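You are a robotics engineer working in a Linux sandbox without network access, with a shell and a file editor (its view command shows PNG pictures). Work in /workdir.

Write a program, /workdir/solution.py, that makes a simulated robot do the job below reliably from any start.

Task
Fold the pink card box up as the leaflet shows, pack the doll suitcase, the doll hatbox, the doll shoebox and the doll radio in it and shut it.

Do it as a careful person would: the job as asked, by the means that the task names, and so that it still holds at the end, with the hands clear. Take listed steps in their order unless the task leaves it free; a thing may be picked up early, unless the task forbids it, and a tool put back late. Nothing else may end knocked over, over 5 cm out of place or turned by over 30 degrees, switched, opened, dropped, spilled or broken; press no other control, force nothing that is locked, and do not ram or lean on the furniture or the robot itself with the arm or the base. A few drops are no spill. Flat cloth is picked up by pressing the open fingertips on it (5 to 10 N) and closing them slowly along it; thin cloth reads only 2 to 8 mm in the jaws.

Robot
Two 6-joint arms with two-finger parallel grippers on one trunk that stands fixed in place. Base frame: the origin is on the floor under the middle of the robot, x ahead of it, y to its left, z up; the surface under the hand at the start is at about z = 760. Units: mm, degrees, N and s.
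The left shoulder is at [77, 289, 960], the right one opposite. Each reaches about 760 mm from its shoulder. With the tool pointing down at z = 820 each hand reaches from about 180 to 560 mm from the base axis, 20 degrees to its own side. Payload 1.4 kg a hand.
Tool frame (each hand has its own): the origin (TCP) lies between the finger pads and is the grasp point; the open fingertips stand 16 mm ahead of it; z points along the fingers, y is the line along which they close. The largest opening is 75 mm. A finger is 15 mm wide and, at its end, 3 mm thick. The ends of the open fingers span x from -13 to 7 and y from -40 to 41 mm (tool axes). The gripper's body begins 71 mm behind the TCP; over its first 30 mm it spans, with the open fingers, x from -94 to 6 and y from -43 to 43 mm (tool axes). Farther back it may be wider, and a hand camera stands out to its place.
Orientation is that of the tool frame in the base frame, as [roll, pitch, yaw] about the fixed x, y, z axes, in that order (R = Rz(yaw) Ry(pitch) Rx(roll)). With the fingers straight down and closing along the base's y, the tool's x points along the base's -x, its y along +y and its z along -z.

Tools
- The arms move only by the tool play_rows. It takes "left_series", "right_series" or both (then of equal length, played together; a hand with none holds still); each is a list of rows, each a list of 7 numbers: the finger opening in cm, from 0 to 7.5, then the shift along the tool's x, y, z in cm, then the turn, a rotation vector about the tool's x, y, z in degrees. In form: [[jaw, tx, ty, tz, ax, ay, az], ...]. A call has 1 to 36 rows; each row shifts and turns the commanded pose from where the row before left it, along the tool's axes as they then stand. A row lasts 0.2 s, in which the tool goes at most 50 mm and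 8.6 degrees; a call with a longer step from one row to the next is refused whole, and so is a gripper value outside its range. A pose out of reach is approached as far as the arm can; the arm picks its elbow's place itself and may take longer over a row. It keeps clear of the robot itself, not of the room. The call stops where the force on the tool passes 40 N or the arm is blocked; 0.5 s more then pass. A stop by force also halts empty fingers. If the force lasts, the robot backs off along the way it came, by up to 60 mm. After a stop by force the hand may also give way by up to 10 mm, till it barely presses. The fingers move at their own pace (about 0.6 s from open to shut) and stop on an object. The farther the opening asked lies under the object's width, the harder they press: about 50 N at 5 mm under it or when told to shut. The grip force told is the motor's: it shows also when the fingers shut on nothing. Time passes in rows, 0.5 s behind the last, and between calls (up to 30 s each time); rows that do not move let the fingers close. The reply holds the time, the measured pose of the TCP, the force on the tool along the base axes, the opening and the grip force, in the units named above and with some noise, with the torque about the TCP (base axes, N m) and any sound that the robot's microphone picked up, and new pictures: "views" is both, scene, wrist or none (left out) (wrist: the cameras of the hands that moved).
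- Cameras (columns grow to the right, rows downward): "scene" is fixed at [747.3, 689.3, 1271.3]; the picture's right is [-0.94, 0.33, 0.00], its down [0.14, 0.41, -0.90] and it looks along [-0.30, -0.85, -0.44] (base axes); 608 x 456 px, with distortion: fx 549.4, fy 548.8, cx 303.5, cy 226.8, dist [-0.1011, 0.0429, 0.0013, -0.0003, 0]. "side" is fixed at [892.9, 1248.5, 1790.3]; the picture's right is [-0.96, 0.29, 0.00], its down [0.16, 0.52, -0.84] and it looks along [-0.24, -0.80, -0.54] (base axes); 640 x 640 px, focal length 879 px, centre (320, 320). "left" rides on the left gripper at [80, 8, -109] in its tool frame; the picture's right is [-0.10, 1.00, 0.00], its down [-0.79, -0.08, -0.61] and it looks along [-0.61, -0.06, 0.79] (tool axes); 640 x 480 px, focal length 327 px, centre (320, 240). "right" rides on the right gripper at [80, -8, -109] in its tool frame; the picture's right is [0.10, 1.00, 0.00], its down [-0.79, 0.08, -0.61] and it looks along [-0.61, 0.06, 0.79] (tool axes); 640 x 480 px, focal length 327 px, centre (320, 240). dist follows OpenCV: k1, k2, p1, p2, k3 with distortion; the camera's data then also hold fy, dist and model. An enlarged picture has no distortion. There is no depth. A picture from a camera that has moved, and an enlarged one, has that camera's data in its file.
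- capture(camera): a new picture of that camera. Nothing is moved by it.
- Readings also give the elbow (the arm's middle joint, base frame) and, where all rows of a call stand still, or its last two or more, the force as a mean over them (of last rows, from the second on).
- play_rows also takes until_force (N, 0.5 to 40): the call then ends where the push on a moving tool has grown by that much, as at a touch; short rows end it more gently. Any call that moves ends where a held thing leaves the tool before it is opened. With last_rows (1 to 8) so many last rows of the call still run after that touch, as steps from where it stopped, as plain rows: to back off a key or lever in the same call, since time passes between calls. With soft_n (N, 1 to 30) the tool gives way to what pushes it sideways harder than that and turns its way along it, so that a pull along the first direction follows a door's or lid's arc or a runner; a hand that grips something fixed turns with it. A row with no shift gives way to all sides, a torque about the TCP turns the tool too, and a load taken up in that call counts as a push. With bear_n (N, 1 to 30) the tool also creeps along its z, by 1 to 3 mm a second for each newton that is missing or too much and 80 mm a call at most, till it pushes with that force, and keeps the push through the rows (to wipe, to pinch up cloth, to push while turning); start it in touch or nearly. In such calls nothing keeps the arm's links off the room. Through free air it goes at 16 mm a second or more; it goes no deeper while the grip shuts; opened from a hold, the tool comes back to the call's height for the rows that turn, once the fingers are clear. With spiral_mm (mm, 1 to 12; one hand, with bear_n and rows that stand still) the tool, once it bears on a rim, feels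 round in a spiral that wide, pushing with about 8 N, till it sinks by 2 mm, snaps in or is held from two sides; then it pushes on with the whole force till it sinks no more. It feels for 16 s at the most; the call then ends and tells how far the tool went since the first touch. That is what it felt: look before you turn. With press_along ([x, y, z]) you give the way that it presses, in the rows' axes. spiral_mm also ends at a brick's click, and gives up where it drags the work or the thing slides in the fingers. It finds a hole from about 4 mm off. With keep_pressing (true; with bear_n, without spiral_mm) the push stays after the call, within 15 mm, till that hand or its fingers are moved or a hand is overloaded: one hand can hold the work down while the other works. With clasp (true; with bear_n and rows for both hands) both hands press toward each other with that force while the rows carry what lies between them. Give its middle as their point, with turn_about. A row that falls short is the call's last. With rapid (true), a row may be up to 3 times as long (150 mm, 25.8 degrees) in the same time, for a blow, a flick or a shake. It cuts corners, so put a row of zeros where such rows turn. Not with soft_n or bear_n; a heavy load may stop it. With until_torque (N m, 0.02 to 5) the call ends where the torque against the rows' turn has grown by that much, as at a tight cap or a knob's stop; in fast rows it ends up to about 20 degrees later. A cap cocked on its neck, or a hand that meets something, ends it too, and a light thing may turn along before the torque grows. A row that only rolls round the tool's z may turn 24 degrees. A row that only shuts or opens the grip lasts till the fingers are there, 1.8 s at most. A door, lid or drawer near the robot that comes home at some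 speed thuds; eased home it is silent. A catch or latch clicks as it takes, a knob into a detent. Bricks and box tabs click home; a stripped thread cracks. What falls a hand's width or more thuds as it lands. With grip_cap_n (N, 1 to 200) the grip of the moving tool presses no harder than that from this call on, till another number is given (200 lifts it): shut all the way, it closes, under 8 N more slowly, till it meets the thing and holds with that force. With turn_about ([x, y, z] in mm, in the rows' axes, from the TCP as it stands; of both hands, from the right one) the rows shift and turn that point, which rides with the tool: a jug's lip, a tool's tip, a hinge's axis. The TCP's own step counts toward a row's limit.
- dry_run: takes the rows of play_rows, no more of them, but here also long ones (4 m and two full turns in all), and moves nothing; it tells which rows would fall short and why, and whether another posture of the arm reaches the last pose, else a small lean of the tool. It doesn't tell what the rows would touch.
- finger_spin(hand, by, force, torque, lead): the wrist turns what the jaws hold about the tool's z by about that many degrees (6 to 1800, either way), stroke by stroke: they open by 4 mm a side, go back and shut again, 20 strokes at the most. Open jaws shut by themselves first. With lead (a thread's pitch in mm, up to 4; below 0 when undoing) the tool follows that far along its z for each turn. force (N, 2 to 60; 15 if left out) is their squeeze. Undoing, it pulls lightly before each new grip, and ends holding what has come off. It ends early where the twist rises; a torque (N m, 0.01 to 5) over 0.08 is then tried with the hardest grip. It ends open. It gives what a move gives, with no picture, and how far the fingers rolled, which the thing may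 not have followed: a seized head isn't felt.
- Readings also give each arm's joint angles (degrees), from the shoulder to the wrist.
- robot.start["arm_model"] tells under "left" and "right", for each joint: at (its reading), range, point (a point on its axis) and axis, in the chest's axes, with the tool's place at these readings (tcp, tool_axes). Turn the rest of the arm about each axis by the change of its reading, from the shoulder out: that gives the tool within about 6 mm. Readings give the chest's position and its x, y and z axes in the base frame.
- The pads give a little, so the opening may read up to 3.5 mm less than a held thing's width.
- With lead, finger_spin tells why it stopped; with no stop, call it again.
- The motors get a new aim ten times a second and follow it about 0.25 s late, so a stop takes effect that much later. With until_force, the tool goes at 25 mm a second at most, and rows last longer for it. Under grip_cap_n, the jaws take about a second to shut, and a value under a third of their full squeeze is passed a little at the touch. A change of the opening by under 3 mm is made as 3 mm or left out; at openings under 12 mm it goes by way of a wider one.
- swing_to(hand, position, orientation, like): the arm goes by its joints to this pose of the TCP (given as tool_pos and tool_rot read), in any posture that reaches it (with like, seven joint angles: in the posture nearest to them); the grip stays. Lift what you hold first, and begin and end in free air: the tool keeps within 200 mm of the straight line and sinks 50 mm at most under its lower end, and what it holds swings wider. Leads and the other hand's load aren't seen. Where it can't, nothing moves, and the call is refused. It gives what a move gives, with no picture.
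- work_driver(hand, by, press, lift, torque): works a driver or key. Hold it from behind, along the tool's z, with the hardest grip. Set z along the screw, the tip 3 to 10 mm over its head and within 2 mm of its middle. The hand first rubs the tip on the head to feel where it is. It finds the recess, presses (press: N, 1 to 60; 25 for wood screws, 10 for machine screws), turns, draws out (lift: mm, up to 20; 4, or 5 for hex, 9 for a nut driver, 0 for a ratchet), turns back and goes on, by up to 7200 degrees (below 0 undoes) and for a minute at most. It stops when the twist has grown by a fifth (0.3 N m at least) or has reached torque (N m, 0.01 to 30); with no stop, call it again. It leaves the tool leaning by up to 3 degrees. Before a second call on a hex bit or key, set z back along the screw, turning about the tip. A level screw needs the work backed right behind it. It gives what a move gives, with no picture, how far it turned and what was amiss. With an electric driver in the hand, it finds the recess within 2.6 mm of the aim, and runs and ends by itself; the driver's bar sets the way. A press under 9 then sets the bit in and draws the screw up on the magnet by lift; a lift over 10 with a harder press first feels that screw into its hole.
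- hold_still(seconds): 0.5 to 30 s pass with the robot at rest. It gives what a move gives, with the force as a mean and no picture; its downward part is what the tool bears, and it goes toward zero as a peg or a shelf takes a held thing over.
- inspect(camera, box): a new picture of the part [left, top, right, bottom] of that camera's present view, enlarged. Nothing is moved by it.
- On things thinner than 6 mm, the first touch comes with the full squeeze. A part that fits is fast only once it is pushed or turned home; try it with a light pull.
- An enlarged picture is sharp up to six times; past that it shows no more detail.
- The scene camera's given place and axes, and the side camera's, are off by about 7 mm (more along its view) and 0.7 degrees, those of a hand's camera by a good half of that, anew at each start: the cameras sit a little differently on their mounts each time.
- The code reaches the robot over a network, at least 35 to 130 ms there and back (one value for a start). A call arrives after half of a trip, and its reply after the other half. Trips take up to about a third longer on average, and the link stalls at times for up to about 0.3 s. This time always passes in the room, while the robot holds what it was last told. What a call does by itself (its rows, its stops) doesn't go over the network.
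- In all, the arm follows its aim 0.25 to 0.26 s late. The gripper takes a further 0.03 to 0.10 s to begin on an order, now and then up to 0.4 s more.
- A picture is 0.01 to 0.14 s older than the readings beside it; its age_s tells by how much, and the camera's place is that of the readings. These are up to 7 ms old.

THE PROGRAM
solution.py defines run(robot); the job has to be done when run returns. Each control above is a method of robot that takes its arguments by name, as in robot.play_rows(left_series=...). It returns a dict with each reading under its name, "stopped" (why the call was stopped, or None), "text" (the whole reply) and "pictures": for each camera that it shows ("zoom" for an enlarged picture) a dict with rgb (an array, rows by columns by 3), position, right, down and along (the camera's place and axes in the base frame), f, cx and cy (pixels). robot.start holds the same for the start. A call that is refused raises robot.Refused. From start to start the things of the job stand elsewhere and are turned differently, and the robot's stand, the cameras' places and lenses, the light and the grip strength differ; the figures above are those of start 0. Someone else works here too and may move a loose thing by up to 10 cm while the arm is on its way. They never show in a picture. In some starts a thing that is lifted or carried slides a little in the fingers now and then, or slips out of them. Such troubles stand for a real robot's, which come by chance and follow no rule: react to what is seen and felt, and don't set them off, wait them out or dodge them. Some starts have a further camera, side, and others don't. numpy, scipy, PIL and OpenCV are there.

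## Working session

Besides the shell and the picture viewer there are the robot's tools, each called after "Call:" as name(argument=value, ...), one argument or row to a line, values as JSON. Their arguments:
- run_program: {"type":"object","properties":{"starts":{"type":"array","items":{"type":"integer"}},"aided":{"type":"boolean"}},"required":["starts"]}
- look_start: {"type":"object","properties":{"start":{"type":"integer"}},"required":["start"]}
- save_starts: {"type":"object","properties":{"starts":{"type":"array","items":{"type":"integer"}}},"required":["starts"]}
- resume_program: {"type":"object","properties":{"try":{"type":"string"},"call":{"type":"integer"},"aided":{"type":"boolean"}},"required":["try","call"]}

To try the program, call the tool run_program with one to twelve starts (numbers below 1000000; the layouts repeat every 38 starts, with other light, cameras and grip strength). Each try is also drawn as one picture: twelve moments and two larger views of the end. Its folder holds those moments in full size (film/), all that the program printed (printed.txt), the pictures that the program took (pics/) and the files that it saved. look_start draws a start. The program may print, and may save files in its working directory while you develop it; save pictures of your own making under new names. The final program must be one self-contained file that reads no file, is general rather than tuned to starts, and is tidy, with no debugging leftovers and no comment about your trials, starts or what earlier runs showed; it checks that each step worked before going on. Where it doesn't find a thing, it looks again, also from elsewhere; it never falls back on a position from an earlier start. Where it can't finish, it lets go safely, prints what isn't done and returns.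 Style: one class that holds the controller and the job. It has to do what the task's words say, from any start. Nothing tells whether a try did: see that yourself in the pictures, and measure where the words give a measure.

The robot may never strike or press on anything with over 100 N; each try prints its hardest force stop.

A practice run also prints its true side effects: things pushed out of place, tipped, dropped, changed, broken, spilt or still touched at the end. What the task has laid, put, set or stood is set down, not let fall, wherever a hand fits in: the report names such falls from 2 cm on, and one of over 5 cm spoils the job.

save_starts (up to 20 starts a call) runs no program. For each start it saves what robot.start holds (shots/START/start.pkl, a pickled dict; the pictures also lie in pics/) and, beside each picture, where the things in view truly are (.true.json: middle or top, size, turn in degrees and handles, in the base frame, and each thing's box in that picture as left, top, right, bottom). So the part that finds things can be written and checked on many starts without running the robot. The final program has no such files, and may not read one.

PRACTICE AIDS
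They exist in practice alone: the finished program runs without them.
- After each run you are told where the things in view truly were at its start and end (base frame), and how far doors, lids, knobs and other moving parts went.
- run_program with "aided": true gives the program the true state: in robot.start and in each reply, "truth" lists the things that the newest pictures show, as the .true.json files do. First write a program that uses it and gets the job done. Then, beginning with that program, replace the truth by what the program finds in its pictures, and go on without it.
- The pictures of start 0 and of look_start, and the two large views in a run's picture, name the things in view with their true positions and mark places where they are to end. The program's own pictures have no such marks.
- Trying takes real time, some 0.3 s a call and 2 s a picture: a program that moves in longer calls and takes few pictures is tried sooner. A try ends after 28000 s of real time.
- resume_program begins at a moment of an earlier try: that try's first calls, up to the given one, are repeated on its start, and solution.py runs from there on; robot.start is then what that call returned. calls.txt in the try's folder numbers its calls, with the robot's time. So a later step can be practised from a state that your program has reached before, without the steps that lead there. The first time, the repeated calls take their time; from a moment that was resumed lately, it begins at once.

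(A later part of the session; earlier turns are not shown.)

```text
truly, at the end (base frame, mm): pink card box middle [476.0, -106.0, 761.0], turned -157.0 degrees; doll suitcase middle [519.0, -66.0, 772.0], turned 29.0 degrees; pink card box inside top [477.0, -107.0, 763.0], turned -157.0 degrees; doll hatbox middle [415.0, -109.0, 772.0], turned 9.0 degrees; doll shoebox middle [530.0, -117.0, 772.0], turned -141.0 degrees; doll radio middle [462.0, -93.0, 771.0], turned -64.0 degrees; pink card box right back ear middle [439.0, -195.0, 785.0], turned to 90.0 degrees (shut 90.0, open 0.0); pink card box right lid wing middle [395.0, -145.0, 789.0], turned to 94.0 degrees (shut 90.0, open 0.0); pink card box right side middle [388.0, -143.0, 786.0], turned to 91.2 degrees (shut 90.0, open 0.0); pink card box lid middle [479.0, -112.0, 807.0], turned to 94.4 degrees (shut 90.0, open 0.0); pink card box back wall middle [505.0, -172.0, 786.0], turned to 87.5 degrees (shut 90.0, open 0.0); pink card box right front ear middle [388.0, -69.0, 785.0], turned to 89.6 degrees (shut 90.0, open 0.0); small white tray middle [462.0, 131.0, 765.0], turned 9.0 degrees
truly, parts that move: pink card box inner wall turns from 90 (shut) to 0 (open) degrees: -0 at the start, -0 to 109.7 on the way, 97 at the end; pink card box wall top turns from 90 (shut) to 0 (open) degrees: -0 at the start, -0 to 96.7 on the way, 82.1 at the end; pink card box front wall turns from 90 (shut) to 0 (open) degrees: -0 at the start, -0 to 90.7 on the way, 89.5 at the end; pink card box right front ear turns from 90 (shut) to 0 (open) degrees: -0 at the start, -78.9 to 172 on the way, 89.6 at the end; pink card box left front ear turns from 90 (shut) to 0 (open) degrees: -0 at the start, -78.9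 to 172 on the way, 89.6 at the end; pink card box right side turns from 90 (shut) to 0 (open) degrees: 0 at the start, 0 to 161.5 on the way, 91.2 at the end; pink card box left side turns from 90 (shut) to 0 (open) degrees: 0 at the start, 0 to 161.7 on the way, 91.6 at the end; pink card box back wall turns from 90 (shut) to 0 (open) degrees: -0 at the start, -1.3 to 90.7 on the way, 87.5 at the end
the right arm was stopped: stopped in row 4 (left hand): the force on the tool passed its limit at 40 N (the readings are from after the stop); the commanded pose is now the measured one
the box is folded, packed and shut
t=1655 real 2082 cpu 276

start 299: the program ran to its end; ended at 1653 s after 1256 calls; force stops 0; side effects: none; picture: runs/090_start299/film.png
truly, at the start (base frame, mm): pink card box middle [340.0, -101.0, 761.0], turned -162.0 degrees; doll suitcase middle [494.0, 196.0, 773.0], turned -100.0 degrees; pink card box inside top [341.0, -102.0, 763.0], turned -162.0 degrees; doll hatbox middle [475.0, 107.0, 773.0], turned -104.0 degrees; doll shoebox middle [577.0, 175.0, 773.0], turned -111.0 degrees; doll radio middle [554.0, 86.0, 772.0], turned -98.0 degrees; pink card box right front ear middle [196.0, -45.0, 761.0], turned to -0.0 degrees (shut 90.0, open 0.0); pink card box front wall middle [311.0, -10.0, 761.0], turned to -0.0 degrees (shut 90.0, open 0.0); pink card box right side middle [226.0, -138.0, 761.0], turned to 0.0 degrees (shut 90.0, open 0.0); pink card box wall top middle [303.0, 16.0, 761.0], turned to -0.0 degrees (shut 90.0, open 0.0); pink card box inner wall middle [294.0, 42.0, 761.0], turned to 0.0 degrees (shut 90.0, open 0.0); pink card box right back ear middle [255.0, -228.0, 761.0],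 turned to 0.0 degrees (shut 90.0, open 0.0); pink card box back wall middle [370.0, -192.0, 761.0], turned to -0.0 degrees (shut 90.0, open 0.0); pink card box left front ear middle [425.0, 29.0, 761.0], turned to -0.0 degrees (shut 90.0, open 0.0); small white tray middle [526.0, 141.0, 765.0], turned -104.0 degrees; pink card box left side middle [455.0, -64.0, 761.0], turned to 0.0 degrees (shut 90.0, open 0.0)
truly, at the end (base frame, mm): pink card box middle [381.0, -43.0, 761.0], turned 159.0 degrees; doll suitcase middle [346.0, -11.0, 772.0], turned 85.0 degrees; pink card box inside top [380.0, -45.0, 763.0], turned 159.0 degrees; doll hatbox middle [435.0, -42.0, 772.0], turned -137.0 degrees; doll shoebox middle [409.0, -88.0, 772.0], turned 163.0 degrees; doll radio middle [349.0, -74.0, 771.0], turned 162.0 degrees; red dress doll right leg middle [275.0, -474.0, 858.0], turned to 66.0 degrees (shut 0.0, open 90.0); red dress doll middle [284.0, -508.0, 858.0], turned -141.0 degrees; red dress doll head middle [288.0, -529.0, 870.0], turned to 0.3 degrees (shut 0.0, open 50.0); red dress doll left leg middle [278.0, -474.0, 837.0], turned to 25.0 degrees (shut 0.0, open 90.0); toy swing middle [283.0, -495.0, 865.0], turned -125.0 degrees; swing seat middle [280.0, -483.0, 829.0], turned to 5.1 degrees (shut 0.0, open 45.0); pink card box back wall middle [354.0, -111.0, 786.0], turned to 87.6 degrees (shut 90.0, open 0.0); pink card box left back ear middle [420.0, -132.0, 785.0], turned to 90.1 degrees (shut 90.0, open 0.0); pink card box right back ear middle [292.0, -82.0, 785.0], turned to 89.9 degrees (shut 90.0, open 0.0); pink card box lid middle [378.0, -50.0, 807.0], turned to 94.9 degrees (shut 90.0, open 0.0)
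truly, parts that move: pink card box right front ear turns from 90 (shut) to 0 (open) degrees: -0 at the start, -64.9 to 172 on the way, 89.6 at the end; pink card box front wall turns from 90 (shut) to 0 (open) degrees: -0 at the start, -0 to 90.7 on the way, 89.5 at the end; pink card box right side turns from 90 (shut) to 0 (open) degrees: 0 at the start, 0 to 156.6 on the way, 91.3 at the end; pink card box wall top turns from 90 (shut) to 0 (open) degrees: -0 at the start, -0 to 97.5 on the way, 80.5 at the end; pink card box inner wall turns from 90 (shut) to 0 (open) degrees: 0 at the start, 0 to 111.3 on the way, 98.5 at the end; pink card box right back ear turns from 90 (shut) to 0 (open) degrees: 0 at the start, -56.4 to 172 on the way, 89.9 at the end; pink card box back wall turns from 90 (shut) to 0 (open) degrees: -0 at the start, -1.9 to 90.6 on the way, 87.6 at the end; pink card box left front ear turns from 90 (shut) to 0 (open) degrees: -0 at the start, -78.9 to 172 on the way, 89.6 at the end
the fingers missed the shoebox
the box is folded, packed and shut
t=1653 real 2028 cpu 248

start 266: the program ran to its end; ended at 1559 s after 1233 calls; force stops 0; side effects: none; picture: runs/090_start266/film.png
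truly, at the start (base frame, mm): pink card box middle [411.0, -192.0, 762.0], turned -137.0 degrees; doll suitcase middle [576.0, 14.0, 773.0], turned 33.0 degrees; pink card box inside top [412.0, -194.0, 763.0], turned -137.0 degrees; doll hatbox middle [655.0, 62.0, 773.0], turned 29.0 degrees; doll shoebox middle [535.0, 89.0, 773.0], turned 22.0 degrees; doll radio middle [615.0, 134.0, 772.0], turned 35.0 degrees; pink card box wall top middle [327.0, -102.0, 761.0], turned to 0.0 degrees (shut 90.0, open 0.0); pink card box front wall middle [346.0, -122.0, 761.0], turned to -0.0 degrees (shut 90.0, open 0.0); pink card box right front ear middle [256.0, -203.0, 762.0], turned to 0.0 degrees (shut 90.0, open 0.0); pink card box inner wall middle [308.0, -83.0, 761.0], turned to 0.0 degrees (shut 90.0, open 0.0); pink card box right side middle [323.0, -275.0, 762.0], turned to 0.0 degrees (shut 90.0, open 0.0); pink card box left front ear middle [433.0, -39.0, 761.0], turned to -0.0 degrees (shut 90.0, open 0.0); pink card box left side middle [499.0, -110.0, 761.0], turned to 0.0 degrees (shut 90.0, open 0.0); pink card box back wall middle [476.0, -262.0, 761.0], turned to -0.0 degrees (shut 90.0, open 0.0); pink card box right back ear middle [388.0, -344.0, 762.0], turned to 0.0 degrees (shut 90.0, open 0.0); pink card box left back ear middle [564.0, -180.0, 762.0], turned to 1.9 degrees (shut 90.0, open 0.0)
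truly, at the end (base frame, mm): pink card box middle [378.0, -111.0, 761.0], turned -151.0 degrees; doll suitcase middle [431.0, -122.0, 772.0], turned 17.0 degrees; pink card box inside top [379.0, -113.0, 763.0], turned -151.0 degrees; doll hatbox middle [352.0, -162.0, 772.0], turned 5.0 degrees; doll shoebox middle [406.0, -69.0, 772.0], turned 18.0 degrees; doll radio middle [333.0, -114.0, 771.0], turned 26.0 degrees; red dress doll right leg middle [345.0, -545.0, 858.0], turned to 66.0 degrees (shut 0.0, open 90.0); red dress doll right arm middle [353.0, -574.0, 876.0], turned to 45.5 degrees (shut 0.0, open 170.0); red dress doll left leg middle [349.0, -544.0, 837.0], turned to 25.0 degrees (shut 0.0, open 90.0); red dress doll middle [355.0, -579.0, 858.0], turned -141.0 degrees; toy swing middle [353.0, -565.0, 865.0], turned -125.0 degrees; red dress doll head middle [359.0, -599.0, 870.0], turned to 0.3 degrees (shut 0.0, open 50.0); swing seat middle [351.0, -554.0, 829.0], turned to 5.1 degrees (shut 0.0, open 45.0); red dress doll left arm middle [339.0, -585.0, 849.0], turned to 44.2 degrees (shut 0.0, open 170.0); pink card box right back ear middle [350.0, -204.0, 785.0], turned to 89.7 degrees (shut 90.0, open 0.0); pink card box right lid wing middle [301.0, -159.0, 790.0], turned to 93.7 degrees (shut 90.0, open 0.0)
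truly, parts that move: pink card box wall top turns from 90 (shut) to 0 (open) degrees: 0 at the start, 0 to 97.5 on the way, 80.5 at the end; pink card box front wall turns from 90 (shut) to 0 (open) degrees: -0 at the start, -0 to 90.9 on the way, 89.5 at the end; pink card box right front ear turns from 90 (shut) to 0 (open) degrees: 0 at the start, -78.9 to 172 on the way, 89.6 at the end; pink card box inner wall turns from 90 (shut) to 0 (open) degrees: 0 at the start, 0 to 111.2 on the way, 98.5 at the end; pink card box right side turns from 90 (shut) to 0 (open) degrees: 0 at the start, 0 to 161.9 on the way, 91.4 at the end; pink card box left front ear turns from 90 (shut) to 0 (open) degrees: -0 at the start, -78.9 to 172 on the way, 89.6 at the end; pink card box left side turns from 90 (shut) to 0 (open) degrees: 0 at the start, 0 to 161.2 on the way, 90.9 at the end; pink card box back wall turns from 90 (shut) to 0 (open) degrees: -0 at the start, -1.1 to 90.6 on the way, 87.5 at the end
the box is folded, packed and shut
t=1558 real 1920 cpu 228

start 269: the program ran to its end; ended at 1604 s after 1205 calls; force stops 0; side effects: none; picture: runs/090_start269/film.png
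truly, at the start (base frame, mm): pink card box middle [504.0, -202.0, 761.0], turned -94.0 degrees; doll suitcase middle [458.0, 75.0, 773.0], turned 60.0 degrees; pink card box inside top [506.0, -202.0, 763.0], turned -94.0 degrees; doll hatbox middle [506.0, 153.0, 773.0], turned 56.0 degrees; doll shoebox middle [387.0, 123.0, 773.0], turned 49.0 degrees; doll radio middle [438.0, 199.0, 772.0], turned 62.0 degrees; pink card box inner wall middle [355.0, -191.0, 761.0], turned to 0.0 degrees (shut 90.0, open 0.0); pink card box wall top middle [382.0, -193.0, 761.0], turned to -0.0 degrees (shut 90.0, open 0.0); pink card box left front ear middle [416.0, -74.0, 761.0], turned to -0.0 degrees (shut 90.0, open 0.0); pink card box front wall middle [409.0, -195.0, 761.0], turned to -0.0 degrees (shut 90.0, open 0.0); pink card box left side middle [513.0, -81.0, 761.0], turned to 0.0 degrees (shut 90.0, open 0.0); small white tray middle [447.0, 138.0, 765.0], turned 56.0 degrees; pink card box right front ear middle [398.0, -315.0, 761.0], turned to -0.0 degrees (shut 90.0, open 0.0); pink card box right side middle [495.0, -322.0, 761.0], turned to 0.0 degrees (shut 90.0, open 0.0); pink card box left back ear middle [608.0, -89.0, 761.0], turned to 0.0 degrees (shut 90.0, open 0.0); pink card box back wall middle [600.0, -209.0, 761.0], turned to -0.0 degrees (shut 90.0, open 0.0)
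truly, at the end (base frame, mm): pink card box middle [394.0, -111.0, 761.0], turned 179.0 degrees; doll suitcase middle [345.0, -97.0, 772.0], turned 106.0 degrees; pink card box inside top [394.0, -113.0, 763.0], turned 179.0 degrees; doll hatbox middle [445.0, -138.0, 772.0], turned -79.0 degrees; doll shoebox middle [441.0, -88.0, 772.0], turned 10.0 degrees; doll radio middle [377.0, -150.0, 771.0], turned 5.0 degrees; pink card box right back ear middle [324.0, -178.0, 785.0], turned to 90.0 degrees (shut 90.0, open 0.0); pink card box back wall middle [393.0, -184.0, 786.0], turned to 87.4 degrees (shut 90.0, open 0.0); pink card box lid middle [394.0, -118.0, 810.0], turned to 92.3 degrees (shut 90.0, open 0.0); pink card box right lid wing middle [303.0, -114.0, 792.0], turned to 95.0 degrees (shut 90.0, open 0.0); pink card box right side middle [298.0, -110.0, 786.0], turned to 91.2 degrees (shut 90.0, open 0.0); pink card box left back ear middle [462.0, -180.0, 785.0], turned to 89.8 degrees (shut 90.0, open 0.0); pink card box left lid wing middle [484.0, -116.0, 792.0], turned to 95.3 degrees (shut 90.0, open 0.0); pink card box wall top middle [395.0, -42.0, 810.0], turned to 81.7 degrees (shut 90.0, open 0.0); pink card box right front ear middle [328.0, -42.0, 785.0], turned to 89.6 degrees (shut 90.0, open 0.0); pink card box lid flap middle [395.0, -51.0, 791.0], turned to 87.3 degrees (shut 90.0, open 0.0)
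truly, parts that move: pink card box inner wall turns from 90 (shut) to 0 (open) degrees: 0 at the start, 0 to 110.6 on the way, 97.4 at the end; pink card box wall top turns from 90 (shut) to 0 (open) degrees: -0 at the start, -0 to 97.9 on the way, 81.7 at the end; pink card box left front ear turns from 90 (shut) to 0 (open) degrees: -0 at the start, -78.9 to 172 on the way, 89.6 at the end; pink card box front wall turns from 90 (shut) to 0 (open) degrees: -0 at the start, -0 to 90.7 on the way, 89.5 at the end; pink card box left side turns from 90 (shut) to 0 (open) degrees: 0 at the start, 0 to 161.6 on the way, 91.3 at the end; pink card box right front ear turns from 90 (shut) to 0 (open) degrees: -0 at the start, -78.9 to 172 on the way, 89.6 at the end; pink card box right side turns from 90 (shut) to 0 (open) degrees: 0 at the start, 0 to 161.5 on the way, 91.2 at the end; pink card box left back ear turns from 90 (shut) to 0 (open) degrees: 0 at the start, -78.9 to 172 on the way, 89.8 at the end
the box is folded, packed and shut
t=1604 real 1979 cpu 240

start 283: the program ran to its end; ended at 1912 s after 1495 calls; force stops 0; side effects: none; picture: runs/090_start283/film.png
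truly, at the start (base frame, mm): pink card box middle [260.0, -195.0, 761.0], turned -134.0 degrees; doll suitcase middle [528.0, 33.0, 773.0], turned 80.0 degrees; pink card box inside top [262.0, -196.0, 763.0], turned -134.0 degrees; doll hatbox middle [546.0, 123.0, 773.0], turned 76.0 degrees; doll shoebox middle [444.0, 54.0, 773.0], turned 69.0 degrees; doll radio middle [467.0, 143.0, 772.0], turned 82.0 degrees; pink card box left side middle [345.0, -109.0, 761.0], turned to 0.0 degrees (shut 90.0, open 0.0); pink card box front wall middle [192.0, -128.0, 761.0], turned to -0.0 degrees (shut 90.0, open 0.0); pink card box left front ear middle [275.0, -41.0, 761.0], turned to -0.0 degrees (shut 90.0, open 0.0); pink card box left back ear middle [413.0, -176.0, 761.0], turned to 0.0 degrees (shut 90.0, open 0.0); pink card box back wall middle [329.0, -262.0, 761.0], turned to -0.0 degrees (shut 90.0, open 0.0); pink card box wall top middle [172.0, -109.0, 761.0], turned to -0.0 degrees (shut 90.0, open 0.0); pink card box inner wall middle [153.0, -90.0, 761.0], turned to 0.0 degrees (shut 90.0, open 0.0); pink card box right side middle [176.0, -281.0, 761.0], turned to 0.0 degrees (shut 90.0, open 0.0); pink card box left lid wing middle [472.0, -249.0, 761.0], turned to 0.0 degrees (shut 90.0, open 0.0); pink card box lid middle [393.0, -326.0, 761.0], turned to 0.0 degrees (shut 90.0, open 0.0)
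truly, at the end (base frame, mm): pink card box middle [350.0, -87.0, 761.0], turned 162.0 degrees; doll suitcase middle [303.0, -87.0, 772.0], turned 61.0 degrees; pink card box inside top [350.0, -89.0, 763.0], turned 162.0 degrees; doll hatbox middle [402.0, -73.0, 772.0], turned -50.0 degrees; doll shoebox middle [384.0, -126.0, 772.0], turned -32.0 degrees; doll radio middle [339.0, -50.0, 771.0], turned -21.0 degrees; red dress doll right leg middle [239.0, -510.0, 858.0], turned to 66.0 degrees (shut 0.0, open 90.0); red dress doll right arm middle [247.0, -539.0, 876.0], turned to 45.5 degrees (shut 0.0, open 170.0); red dress doll left leg middle [243.0, -509.0, 837.0], turned to 25.0 degrees (shut 0.0, open 90.0); red dress doll middle [249.0, -544.0, 858.0], turned -141.0 degrees; toy swing middle [247.0, -530.0, 865.0], turned -125.0 degrees; red dress doll head middle [253.0, -564.0, 870.0], turned to 0.3 degrees (shut 0.0, open 50.0); swing seat middle [245.0, -519.0, 829.0], turned to 5.1 degrees (shut 0.0, open 45.0); red dress doll left arm middle [233.0, -550.0, 849.0], turned to 44.2 degrees (shut 0.0, open 170.0); pink card box back wall middle [328.0, -156.0, 786.0], turned to 87.6 degrees (shut 90.0, open 0.0); pink card box left back ear middle [395.0, -173.0, 785.0], turned to 89.9 degrees (shut 90.0, open 0.0)
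truly, parts that move: pink card box left side turns from 90 (shut) to 0 (open) degrees: 0 at the start, 0 to 161.5 on the way, 91.5 at the end; pink card box front wall turns from 90 (shut) to 0 (open) degrees: -0 at the start, -0 to 90.8 on the way, 89.5 at the end; pink card box left front ear turns from 90 (shut) to 0 (open) degrees: -0 at the start, -78.9 to 172 on the way, 89.6 at the end; pink card box left back ear turns from 90 (shut) to 0 (open) degrees: 0 at the start, -78.9 to 172 on the way, 89.9 at the end; pink card box back wall turns from 90 (shut) to 0 (open) degrees: -0 at the start, -1.6 to 90.6 on the way, 87.6 at the end; pink card box wall top turns from 90 (shut) to 0 (open) degrees: -0 at the start, -0 to 97.2 on the way, 80.4 at the end; pink card box inner wall turns from 90 (shut) to 0 (open) degrees: 0 at the start, 0 to 109.9 on the way, 98.7 at the end; pink card box right side turns from 90 (shut) to 0 (open) degrees: 0 at the start, 0 to 151.4 on the way, 91.5 at the end
the suitcase has moved
the hatbox has moved
the shoebox has moved
the radio has moved
the box is folded, packed and shut
t=1912 real 2357 cpu 337

start 294: the program ran to its end; ended at 1640 s after 1289 calls; force stops 0; side effects: none; picture: runs/090_start294/film.png
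truly, at the start (base frame, mm): pink card box middle [363.0, -168.0, 761.0], turned -147.0 degrees; doll suitcase middle [476.0, 64.0, 773.0], turned -31.0 degrees; pink card box inside top [364.0, -170.0, 763.0], turned -147.0 degrees; doll hatbox middle [554.0, 15.0, 773.0], turned -35.0 degrees; doll shoebox middle [525.0, 135.0, 773.0], turned -42.0 degrees; doll radio middle [601.0, 82.0, 772.0], turned -29.0 degrees; pink card box front wall middle [311.0, -88.0, 761.0], turned to -0.0 degrees (shut 90.0, open 0.0); pink card box wall top middle [296.0, -65.0, 761.0], turned to -0.0 degrees (shut 90.0, open 0.0); pink card box inner wall middle [281.0, -43.0, 761.0], turned to 0.0 degrees (shut 90.0, open 0.0); pink card box right front ear middle [209.0, -153.0, 761.0], turned to -0.0 degrees (shut 90.0, open 0.0); pink card box right side middle [262.0, -234.0, 761.0], turned to 0.0 degrees (shut 90.0, open 0.0); pink card box left front ear middle [411.0, -21.0, 761.0], turned to -0.0 degrees (shut 90.0, open 0.0); pink card box left side middle [464.0, -102.0, 761.0], turned to 0.0 degrees (shut 90.0, open 0.0); pink card box back wall middle [416.0, -248.0, 761.0], turned to -0.0 degrees (shut 90.0, open 0.0); pink card box right back ear middle [315.0, -314.0, 761.0], turned to 0.0 degrees (shut 90.0, open 0.0); pink card box left back ear middle [516.0, -182.0, 761.0], turned to 0.0 degrees (shut 90.0, open 0.0)
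truly, at the end (base frame, mm): pink card box middle [397.0, -103.0, 761.0], turned 151.0 degrees; doll suitcase middle [345.0, -103.0, 772.0], turned 163.0 degrees; pink card box inside top [396.0, -104.0, 763.0], turned 151.0 degrees; doll hatbox middle [451.0, -110.0, 772.0], turned -49.0 degrees; doll shoebox middle [372.0, -55.0, 772.0], turned 150.0 degrees; doll radio middle [397.0, -130.0, 771.0], turned -101.0 degrees; red dress doll right leg middle [310.0, -510.0, 858.0], turned to 66.0 degrees (shut 0.0, open 90.0); red dress doll left leg middle [314.0, -509.0, 837.0], turned to 25.0 degrees (shut 0.0, open 90.0); toy swing middle [318.0, -530.0, 865.0], turned -125.0 degrees; red dress doll head middle [323.0, -564.0, 870.0], turned to 0.3 degrees (shut 0.0, open 50.0); swing seat middle [315.0, -519.0, 829.0], turned to 5.1 degrees (shut 0.0, open 45.0); pink card box back wall middle [362.0, -166.0, 786.0], turned to 87.6 degrees (shut 90.0, open 0.0); pink card box left back ear middle [424.0, -196.0, 785.0], turned to 89.8 degrees (shut 90.0, open 0.0); pink card box right back ear middle [304.0, -129.0, 785.0], turned to 90.0 degrees (shut 90.0, open 0.0); pink card box lid middle [393.0, -109.0, 806.0], turned to 95.2 degrees (shut 90.0, open 0.0); pink card box left lid wing middle [474.0, -151.0, 788.0], turned to 93.4 degrees (shut 90.0, open 0.0)
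truly, parts that move: pink card box front wall turns from 90 (shut) to 0 (open) degrees: -0 at the start, -0 to 90.7 on the way, 89.5 at the end; pink card box wall top turns from 90 (shut) to 0 (open) degrees: -0 at the start, -0 to 97.6 on the way, 81 at the end; pink card box inner wall turns from 90 (shut) to 0 (open) degrees: 0 at the start, 0 to 110.9 on the way, 98 at the end; pink card box right front ear turns from 90 (shut) to 0 (open) degrees: -0 at the start, -78.9 to 172 on the way, 89.6 at the end; pink card box right side turns from 90 (shut) to 0 (open) degrees: 0 at the start, 0 to 161.9 on the way, 91.6 at the end; pink card box left front ear turns from 90 (shut) to 0 (open) degrees: -0 at the start, -78.9 to 172 on the way, 89.6 at the end; pink card box left side turns from 90 (shut) to 0 (open) degrees: 0 at the start, 0 to 161.5 on the way, 91.1 at the end; pink card box back wall turns from 90 (shut) to 0 (open) degrees: -0 at the start, -1.5 to 90.6 on the way, 87.6 at the end
the box is folded, packed and shut
t=1640 real 2226 cpu 403

start 301: the program ran to its end; ended at 1532 s after 1218 calls; force stops 0; side effects: none; picture: runs/090_start301/film.png
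truly, at the start (base frame, mm): pink card box middle [376.0, -203.0, 761.0], turned -151.0 degrees; doll suitcase middle [615.0, 62.0, 773.0], turned -179.0 degrees; pink card box inside top [377.0, -205.0, 763.0], turned -151.0 degrees; doll hatbox middle [523.0, 62.0, 773.0], turned 177.0 degrees; doll shoebox middle [611.0, -24.0, 773.0], turned 170.0 degrees; doll radio middle [519.0, -20.0, 772.0], turned -177.0 degrees; pink card box front wall middle [330.0, -119.0, 761.0], turned to -0.0 degrees (shut 90.0, open 0.0); pink card box right side middle [270.0, -261.0, 761.0], turned to 0.0 degrees (shut 90.0, open 0.0); pink card box wall top middle [316.0, -95.0, 761.0], turned to -0.0 degrees (shut 90.0, open 0.0); pink card box right front ear middle [223.0, -176.0, 761.0], turned to -0.0 degrees (shut 90.0, open 0.0); pink card box back wall middle [422.0, -287.0, 761.0], turned to -0.0 degrees (shut 90.0, open 0.0); pink card box inner wall middle [303.0, -72.0, 761.0], turned to 0.0 degrees (shut 90.0, open 0.0); pink card box left side middle [482.0, -145.0, 761.0], turned to 0.0 degrees (shut 90.0, open 0.0); pink card box right back ear middle [316.0, -345.0, 761.0], turned to 0.0 degrees (shut 90.0, open 0.0); pink card box left front ear middle [434.0, -60.0, 761.0], turned to -0.0 degrees (shut 90.0, open 0.0); pink card box left back ear middle [527.0, -229.0, 761.0], turned to 0.0 degrees (shut 90.0, open 0.0)
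truly, at the end (base frame, mm): pink card box middle [340.0, -159.0, 761.0], turned 171.0 degrees; doll suitcase middle [299.0, -138.0, 772.0], turned 66.0 degrees; pink card box inside top [339.0, -161.0, 763.0], turned 171.0 degrees; doll hatbox middle [380.0, -196.0, 772.0], turned 87.0 degrees; doll shoebox middle [361.0, -145.0, 772.0], turned -128.0 degrees; doll radio middle [288.0, -191.0, 771.0], turned 165.0 degrees; red dress doll right leg middle [310.0, -580.0, 858.0], turned to 66.0 degrees (shut 0.0, open 90.0); pink card box back wall middle [329.0, -231.0, 786.0], turned to 87.4 degrees (shut 90.0, open 0.0); pink card box right back ear middle [261.0, -216.0, 785.0], turned to 89.9 degrees (shut 90.0, open 0.0); pink card box lid middle [339.0, -166.0, 809.0], turned to 93.0 degrees (shut 90.0, open 0.0); pink card box left back ear middle [397.0, -237.0, 785.0], turned to 90.0 degrees (shut 90.0, open 0.0); red dress doll left leg middle [314.0, -580.0, 837.0], turned to 25.0 degrees (shut 0.0, open 90.0); red dress doll middle [320.0, -614.0, 858.0], turned -141.0 degrees; toy swing middle [318.0, -601.0, 865.0], turned -125.0 degrees; swing seat middle [315.0, -589.0, 829.0], turned to 5.1 degrees (shut 0.0, open 45.0); pink card box right lid wing middle [250.0, -149.0, 791.0], turned to 95.6 degrees (shut 90.0, open 0.0)
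truly, parts that move: pink card box front wall turns from 90 (shut) to 0 (open) degrees: -0 at the start, -0 to 90.9 on the way, 89.5 at the end; pink card box right side turns from 90 (shut) to 0 (open) degrees: 0 at the start, 0 to 161.7 on the way, 91.5 at the end; pink card box wall top turns from 90 (shut) to 0 (open) degrees: -0 at the start, -0 to 97.4 on the way, 79.6 at the end; pink card box right front ear turns from 90 (shut) to 0 (open) degrees: -0 at the start, -78.9 to 172 on the way, 89.6 at the end; pink card box back wall turns from 90 (shut) to 0 (open) degrees: -0 at the start, -1.1 to 90.6 on the way, 87.4 at the end; pink card box inner wall turns from 90 (shut) to 0 (open) degrees: 0 at the start, 0 to 109.6 on the way, 99.4 at the end; pink card box left side turns from 90 (shut) to 0 (open) degrees: 0 at the start, 0 to 161.5 on the way, 91.6 at the end; pink card box right back ear turns from 90 (shut) to 0 (open) degrees: 0 at the start, -78.9 to 172 on the way, 89.9 at the end
the left arm was stopped: stopped in row 15 (left hand): the held thing left the tool; the commanded pose is now the measured one
the box is folded, packed and shut
t=1532 real 1893 cpu 235

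start 280: the program ran to its end; ended at 1590 s after 1178 calls; force stops 0; side effects: none; picture: runs/090_start280/film.png
truly, at the start (base frame, mm): pink card box middle [317.0, -145.0, 761.0], turned -124.0 degrees; doll suitcase middle [542.0, 194.0, 773.0], turned -109.0 degrees; pink card box inside top [318.0, -146.0, 763.0], turned -124.0 degrees; doll hatbox middle [509.0, 108.0, 773.0], turned -113.0 degrees; doll shoebox middle [621.0, 160.0, 773.0], turned -120.0 degrees; doll radio middle [584.0, 75.0, 772.0], turned -107.0 degrees; pink card box front wall middle [237.0, -92.0, 761.0], turned to -0.0 degrees (shut 90.0, open 0.0); pink card box wall top middle [215.0, -76.0, 761.0], turned to -0.0 degrees (shut 90.0, open 0.0); pink card box inner wall middle [192.0, -61.0, 761.0], turned to -0.0 degrees (shut 90.0, open 0.0); pink card box left front ear middle [304.0, 9.0, 761.0], turned to -0.0 degrees (shut 90.0, open 0.0); pink card box left side middle [384.0, -46.0, 761.0], turned to 0.0 degrees (shut 90.0, open 0.0); pink card box right front ear middle [168.0, -191.0, 761.0], turned to -0.0 degrees (shut 90.0, open 0.0); pink card box right side middle [249.0, -245.0, 761.0], turned to 0.0 degrees (shut 90.0, open 0.0); pink card box back wall middle [396.0, -199.0, 761.0], turned to -0.0 degrees (shut 90.0, open 0.0); pink card box left back ear middle [463.0, -99.0, 761.0], turned to 0.0 degrees (shut 90.0, open 0.0); pink card box right back ear middle [328.0, -299.0, 761.0], turned to 0.0 degrees (shut 90.0, open 0.0)
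truly, at the end (base frame, mm): pink card box middle [356.0, -74.0, 761.0], turned -162.0 degrees; doll suitcase middle [407.0, -81.0, 772.0], turned 114.0 degrees; pink card box inside top [356.0, -76.0, 763.0], turned -162.0 degrees; doll hatbox middle [326.0, -103.0, 772.0], turned 160.0 degrees; doll shoebox middle [390.0, -36.0, 772.0], turned 22.0 degrees; doll radio middle [391.0, -39.0, 790.0], turned 41.0 degrees; red dress doll right leg middle [345.0, -474.0, 858.0], turned to 66.0 degrees (shut 0.0, open 90.0); red dress doll left leg middle [349.0, -474.0, 837.0], turned to 25.0 degrees (shut 0.0, open 90.0); red dress doll middle [355.0, -508.0, 858.0], turned -141.0 degrees; red dress doll head middle [359.0, -529.0, 870.0], turned to 0.3 degrees (shut 0.0, open 50.0); toy swing middle [353.0, -495.0, 865.0], turned -125.0 degrees; swing seat middle [351.0, -483.0, 829.0], turned to 5.1 degrees (shut 0.0, open 45.0); pink card box right back ear middle [311.0, -160.0, 785.0], turned to 89.7 degrees (shut 90.0, open 0.0); pink card box back wall middle [378.0, -143.0, 786.0], turned to 87.5 degrees (shut 90.0, open 0.0); pink card box right lid wing middle [271.0, -106.0, 789.0], turned to 95.6 degrees (shut 90.0, open 0.0); pink card box right side middle [264.0, -103.0, 786.0], turned to 91.1 degrees (shut 90.0, open 0.0)
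truly, parts that move: pink card box front wall turns from 90 (shut) to 0 (open) degrees: -0 at the start, -0 to 90.9 on the way, 89.5 at the end; pink card box wall top turns from 90 (shut) to 0 (open) degrees: -0 at the start, -0 to 98 on the way, 80.9 at the end; pink card box inner wall turns from 90 (shut) to 0 (open) degrees: -0 at the start, -0 to 109.8 on the way, 98.1 at the end; pink card box left front ear turns from 90 (shut) to 0 (open) degrees: -0 at the start, -78.9 to 172 on the way, 89.6 at the end; pink card box left side turns from 90 (shut) to 0 (open) degrees: 0 at the start, 0 to 161.5 on the way, 90.5 at the end; pink card box right front ear turns from 90 (shut) to 0 (open) degrees: -0 at the start, -78.9 to 172 on the way, 89.6 at the end; pink card box right side turns from 90 (shut) to 0 (open) degrees: 0 at the start, 0 to 161.8 on the way, 91.1 at the end; pink card box back wall turns from 90 (shut) to 0 (open) degrees: -0 at the start, -3 to 90.6 on the way, 87.5 at the end
the box is folded, packed and shut
t=1590 real 1963 cpu 257

start 284: the program ran to its end; ended at 1607 s after 1217 calls; force stops 0; side effects: none; picture: runs/090_start284/film.png
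truly, at the start (base frame, mm): pink card box middle [280.0, -192.0, 761.0], turned -135.0 degrees; doll suitcase middle [634.0, 100.0, 773.0], turned 164.0 degrees; pink card box inside top [282.0, -194.0, 763.0], turned -135.0 degrees; doll hatbox middle [547.0, 129.0, 773.0], turned 160.0 degrees; doll shoebox middle [604.0, 20.0, 773.0], turned 153.0 degrees; doll radio middle [518.0, 52.0, 772.0], turned 166.0 degrees; pink card box back wall middle [348.0, -260.0, 761.0], turned to -0.0 degrees (shut 90.0, open 0.0); pink card box left side middle [366.0, -107.0, 761.0], turned to 0.0 degrees (shut 90.0, open 0.0); pink card box left back ear middle [433.0, -174.0, 761.0], turned to 0.0 degrees (shut 90.0, open 0.0); pink card box lid middle [412.0, -324.0, 761.0], turned to -0.0 degrees (shut 90.0, open 0.0); pink card box front wall middle [213.0, -125.0, 761.0], turned to -0.0 degrees (shut 90.0, open 0.0); pink card box left lid wing middle [492.0, -248.0, 761.0], turned to 0.0 degrees (shut 90.0, open 0.0); pink card box left front ear middle [297.0, -38.0, 761.0], turned to -0.0 degrees (shut 90.0, open 0.0); pink card box right side middle [195.0, -278.0, 761.0], turned to 0.0 degrees (shut 90.0, open 0.0); pink card box right back ear middle [263.0, -345.0, 761.0], turned to 0.0 degrees (shut 90.0, open 0.0); pink card box wall top middle [193.0, -105.0, 761.0], turned to -0.0 degrees (shut 90.0, open 0.0)
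truly, at the end (base frame, mm): pink card box middle [369.0, -95.0, 761.0], turned 178.0 degrees; doll suitcase middle [411.0, -112.0, 772.0], turned 112.0 degrees; pink card box inside top [369.0, -96.0, 763.0], turned 178.0 degrees; doll hatbox middle [326.0, -68.0, 772.0], turned 94.0 degrees; doll shoebox middle [313.0, -120.0, 772.0], turned 79.0 degrees; doll radio middle [415.0, -61.0, 771.0], turned -179.0 degrees; red dress doll right leg middle [274.0, -545.0, 858.0], turned to 66.0 degrees (shut 0.0, open 90.0); red dress doll left leg middle [278.0, -544.0, 837.0], turned to 25.0 degrees (shut 0.0, open 90.0); red dress doll middle [284.0, -579.0, 858.0], turned -141.0 degrees; toy swing middle [282.0, -565.0, 865.0], turned -125.0 degrees; red dress doll head middle [288.0, -599.0, 870.0], turned to 0.3 degrees (shut 0.0, open 50.0); swing seat middle [280.0, -554.0, 829.0], turned to 5.1 degrees (shut 0.0, open 45.0); pink card box right back ear middle [298.0, -160.0, 785.0], turned to 89.9 degrees (shut 90.0, open 0.0); pink card box back wall middle [367.0, -167.0, 786.0], turned to 87.5 degrees (shut 90.0, open 0.0); pink card box lid middle [369.0, -102.0, 808.0], turned to 93.4 degrees (shut 90.0, open 0.0); pink card box left back ear middle [436.0, -165.0, 785.0], turned to 89.9 degrees (shut 90.0, open 0.0)
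truly, parts that move: pink card box back wall turns from 90 (shut) to 0 (open) degrees: -0 at the start, -2.4 to 90.6 on the way, 87.5 at the end; pink card box left side turns from 90 (shut) to 0 (open) degrees: 0 at the start, 0 to 161.7 on the way, 91.2 at the end; pink card box left back ear turns from 90 (shut) to 0 (open) degrees: 0 at the start, -78.9 to 172 on the way, 89.9 at the end; pink card box lid turns from 90 (shut) to 0 (open) degrees: -0 at the start, -1.3 to 93.4 on the way, 93.4 at the end; pink card box front wall turns from 90 (shut) to 0 (open) degrees: -0 at the start, -0 to 90.9 on the way, 89.5 at the end; pink card box left lid wing turns from 90 (shut) to 0 (open) degrees: 0 at the start, 0 to 172 on the way, 93.9 at the end; pink card box left front ear turns from 90 (shut) to 0 (open) degrees: -0 at the start, -78.9 to 172 on the way, 89.6 at the end; pink card box right side turns from 90 (shut) to 0 (open) degrees: 0 at the start, 0 to 158 on the way, 91.3 at the end
the box is folded, packed and shut
t=1607 real 1966 cpu 235
```

```bash
cd /workdir; cat > dev/f.sh <<'E'
#!/bin/bash
grep -v "miss \|likeness\|ADVANCE\|share " | sed -e 's/  */ /g' -e 's/t=\([0-9]*\)\/[0-9]*$//' -e 's/\[ /[/g' -e 's/\.[0-9]\b//g' -e 's/\. / /g' -e 's/\.\]/]/g' -e 's/array//' | cut -c1-${W:-130}
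E
chmod +x dev/f.sh; awk '/STEP suitcase/{f=1} f' runs/090_start278/log.txt | dev/f.sh | grep "STEP\|TROUBLE\|item \|slide from\|box \[\|rake\|look" | uniq | awk '/no place/{exit} 1' | head -90
```

```text
 STEP suitcase
 item suitcase True [677 220 37 4] off [11 3] -2 z 773 tilt 0
 item suitcase True [677 220 36 4] off [11 3] -3 z 773 tilt 0
 look 51 n4 q38 off [1 -0 -0] 
 item suitcase True [399 -142 731 3] off [-1 -4] -2 z 772 tilt 0
 STEP hatbox
 item hatbox True [597 160 0 4] off [3 0] -35 z 773 tilt 0
 look 52 n4 q42 off [1 -1 -0] 
 item hatbox True [496 -95 745 3] off [1 0] -35 z 772 tilt 0
 STEP shoebox
 STEP radio
 item radio True [644 93 46 4] off [3 0] 5 z 772 tilt 0
 item radio True [644 93 48 4] off [3 0] 7 z 772 tilt 0
 look 53 n4 q45 off [1 -1 -0] 
 item radio True [465 -62 746 3] off [3 -9] 4 z 771 tilt 0
 STEP shoebox
 STEP suitcase
 look 54 n4 q42 off [1 -0 -0] 
 item suitcase True [405 -139 738 3] off [4 -1] 5 z 772 tilt 0
1079 l rake tip [-249 -99 20] err [3 0 -0] F [2 0 5] w 0 back=32 box [582 83 -155] 
1081 l rake tip [-253 -101 45] err [0 -0 -6] F [-0 0 -0] w 0 
 item suitcase True [610 100 729 3] off [5 1] 0 z 772 tilt 0
 STEP shoebox
 STEP suitcase
 item suitcase True [608 97 729 3] off [3 -1] 0 z 772 tilt 0
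 item suitcase True [610 97 729 3] off [5 -1] 0 z 772 tilt 0
1108 l carry tip [-229 -95 71] err [-0 -1 -4] F [-0 -0 -1] w 74 box [585 83 -155] 
 item suitcase True [613 97 729 3] off [4 -1] 0 z 772 tilt 0
TROUBLE the fingers missed the suitcase
 look 55 n4 q47 off [2 -1 -0] 
 STEP shoebox
 look 56 n4 q46 off [2 -1 -0] 
 item shoebox False [715 146 24 4] off [-83 -56] 6 z 773 tilt 0
 item shoebox True [805 200 19 4] off [7 -2] 1 z 773 tilt 0
 item shoebox True [805 200 18 4] off [7 -2] 0 z 773 tilt 0
TROUBLE the shoebox has moved
 look 57 n4 q46 off [2 -1 -0] 
 STEP shoebox
```

```bash
cd /workdir/src; ls -la; wc -l *.py | tail -30; grep -n "def \|^class " c_job.py
```

```text
total 296
drwxr-xr-x 2 agent agent  4096 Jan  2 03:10 .
drwxr-xr-x 8 agent agent  4096 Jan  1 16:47 ..
-rw-r--r-- 1 agent agent 29287 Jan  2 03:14 a_geom.py
-rw-r--r-- 1 agent agent 53461 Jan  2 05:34 b_core.py
-rw-r--r-- 1 agent agent 70678 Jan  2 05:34 c_job.py
-rw-r--r-- 1 agent agent  7394 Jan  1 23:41 d_dev.py
-rw-r--r-- 1 agent agent   753 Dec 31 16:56 e1.py
-rw-r--r-- 1 agent agent   424 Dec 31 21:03 e10.py
-rw-r--r-- 1 agent agent   205 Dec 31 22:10 e11.py
-rw-r--r-- 1 agent agent   672 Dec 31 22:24 e12.py
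-rw-r--r-- 1 agent agent   280 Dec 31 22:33 e13.py
-rw-r--r-- 1 agent agent  1790 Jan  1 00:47 e14.py
-rw-r--r-- 1 agent agent  1309 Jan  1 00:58 e15.py
-rw-r--r-- 1 agent agent   637 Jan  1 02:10 e16.py
-rw-r--r-- 1 agent agent   213 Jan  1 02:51 e17.py
-rw-r--r-- 1 agent agent   641 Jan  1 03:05 e18.py
-rw-r--r-- 1 agent agent    38 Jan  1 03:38 e19.py
-rw-r--r-- 1 agent agent  2062 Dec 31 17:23 e2.py
-rw-r--r-- 1 agent agent  1452 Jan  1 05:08 e20.py
-rw-r--r-- 1 agent agent   539 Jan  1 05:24 e21.py
-rw-r--r-- 1 agent agent    90 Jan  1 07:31 e22.py
-rw-r--r-- 1 agent agent  1547 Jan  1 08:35 e23.py
-rw-r--r-- 1 agent agent   823 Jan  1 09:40 e24.py
-rw-r--r-- 1 agent agent  2689 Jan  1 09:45 e25.py
-rw-r--r-- 1 agent agent  2136 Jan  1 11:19 e26.py
-rw-r--r-- 1 agent agent  1413 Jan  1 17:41 e27.py
-rw-r--r-- 1 agent agent   264 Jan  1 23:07 e28.py
-rw-r--r-- 1 agent agent  1322 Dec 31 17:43 e3.py
-rw-r--r-- 1 agent agent  1359 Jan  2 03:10 e30.py
-rw-r--r-- 1 agent agent  1888 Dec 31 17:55 e4.py
-rw-r--r-- 1 agent agent   811 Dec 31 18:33 e5.py
-rw-r--r-- 1 agent agent  1258 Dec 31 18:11 e6.py
-rw-r--r-- 1 agent agent   481 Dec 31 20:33 e7.py
-rw-r--r-- 1 agent agent   652 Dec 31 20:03 e8.py
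-rw-r--r-- 1 agent agent   188 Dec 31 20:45 e9.py
-rwxr-xr-x 1 agent agent   199 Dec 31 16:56 mk.sh
    15 e1.py
    10 e10.py
     6 e11.py
    16 e12.py
     8 e13.py
    39 e14.py
    27 e15.py
    14 e16.py
     6 e17.py
    15 e18.py
     4 e19.py
    43 e2.py
    23 e20.py
    13 e21.py
     5 e22.py
    34 e23.py
    25 e24.py
    43 e25.py
    41 e26.py
    37 e27.py
    11 e28.py
    28 e3.py
    21 e30.py
    30 e4.py
    16 e5.py
    16 e6.py
    13 e7.py
    15 e8.py
     6 e9.py
  3284 total
4:    def options(self, hand, move, count):
40:    def pins(self, region):
52:    def holds(self, move):
62:    def card_clear(self, poses, move):
68:    def choose(self, moves):
71:        def helps(hand, k):
76:        def sequels(hand, k):
101:    def side_by_side(self, hand, move, q, held_q, merit, least):
116:    def arrange(self, moves):
137:    def confirm(self, *names):
144:    def bring(self, ends, margin=10):
166:    def pin(self, hold, press):
178:    def unpin(self):
186:    def upright(self, across, lean, pitch=35, count=1500):
195:    def edge_stroke(self, name, top, press=0, back=30):
216:    def lift_edge(self, hand, move):
231:    def squash(self, hand, move):
243:    def fold_flat(self, moves, _):
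264:    def lead(self, hand, places, forces, tip, jaws=None, offset=0):
277:    def grip(self, name, shapes, slant=55, opening=36, pivot=False, count=2500, **more):
292:    def take(self, hand, move, force=200):
296:    def let_go(self, hand, opening=36, way=45):
301:    def ajar_moves(self, name, tries):
316:    def tip(self, hand, move):
323:    def set_ajar(self, moves, _):
329:    def touching(self, name, spots, shapes, axes, side=0):
343:    def ear_move(self, name):
367:    def fold_ear(self, moves, _):
376:    def steer(self, hand, move, keys):
387:    def roll_move(self):
423:    def roll_front(self, moves, _):
437:    def seat_tabs(self, hand, seat):
460:    def tab_move(self):
469:    def prods(axes, direction, least, best):
479:    def back_moves(self, top=88):
485:    def break_back(self, moves, _):
494:    def on_panel(self, name, y, gap=0., **creases):
499:    def lid_move(self):
524:    def tuck_move(self, lid):
540:    def stand(self, hand, move, key, force):
547:    def step_on(self, hand, move):
562:    def lid_seen(self):
567:    def tuck_flap(self, hand, move):
594:    def shut_lid(self, moves, _):
620:    def leave_lid(self, hand):
627:    def press_move(self):
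634:    def press_lid(self, moves, _):
641:    def item_frame(self, name):
646:    def put(self, name, foot, yaw):
650:    def packed(self, name):
655:    def picks(self, name, count=4000):
670:    def lays(self, name, feet, yaws, merit, touch, count=1500):
684:    def rake_moves(self, name, count=30000):
699:    def rake(self, moves):
713:    def pack_moves(self, name, count=6000):
727:    def spot(self, name, hand):
739:    def seek(self, name):
747:    def carry(self, moves):
752:        def pick():
756:        def holding():
759:        def set_down(places, axes):
805:    def wall_grips(self, shapes):
809:    def within_reach(self, poses, moves, count=90):
832:    def chances(self, poses, moves):
834:        def chance(*moves, count=90):
837:        def with_help(move):
846:    def overlap(self, poses):
851:    def ways(self, stride, tilt):
876:    def make_room(self, groups):
889:    def best_place(self, groups, poses, cost, stride, breadth):
914:    def steps_in_reach(self, groups):
925:    def can(self, step):
932:    def way_back(cost, node):
940:    def shift_box(self, pose):
947:    def slide(self, poses, tilt):
953:            def grips(count):
974:    def haul(self, hand, move, steps, tilt):
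994:    def steps(self):
996:        def task(name, done, moves, action, needs=None, **after):
999:        def fold(name, least, rest, moves, action, title='', **more):
1000:            def done():
1008:        def ajar(name):
1011:        def pack(name):
1029:    def advance(self, groups):
1045:    def withdraw(self):
1057:    def work(self):
1059:        def to_do():
```

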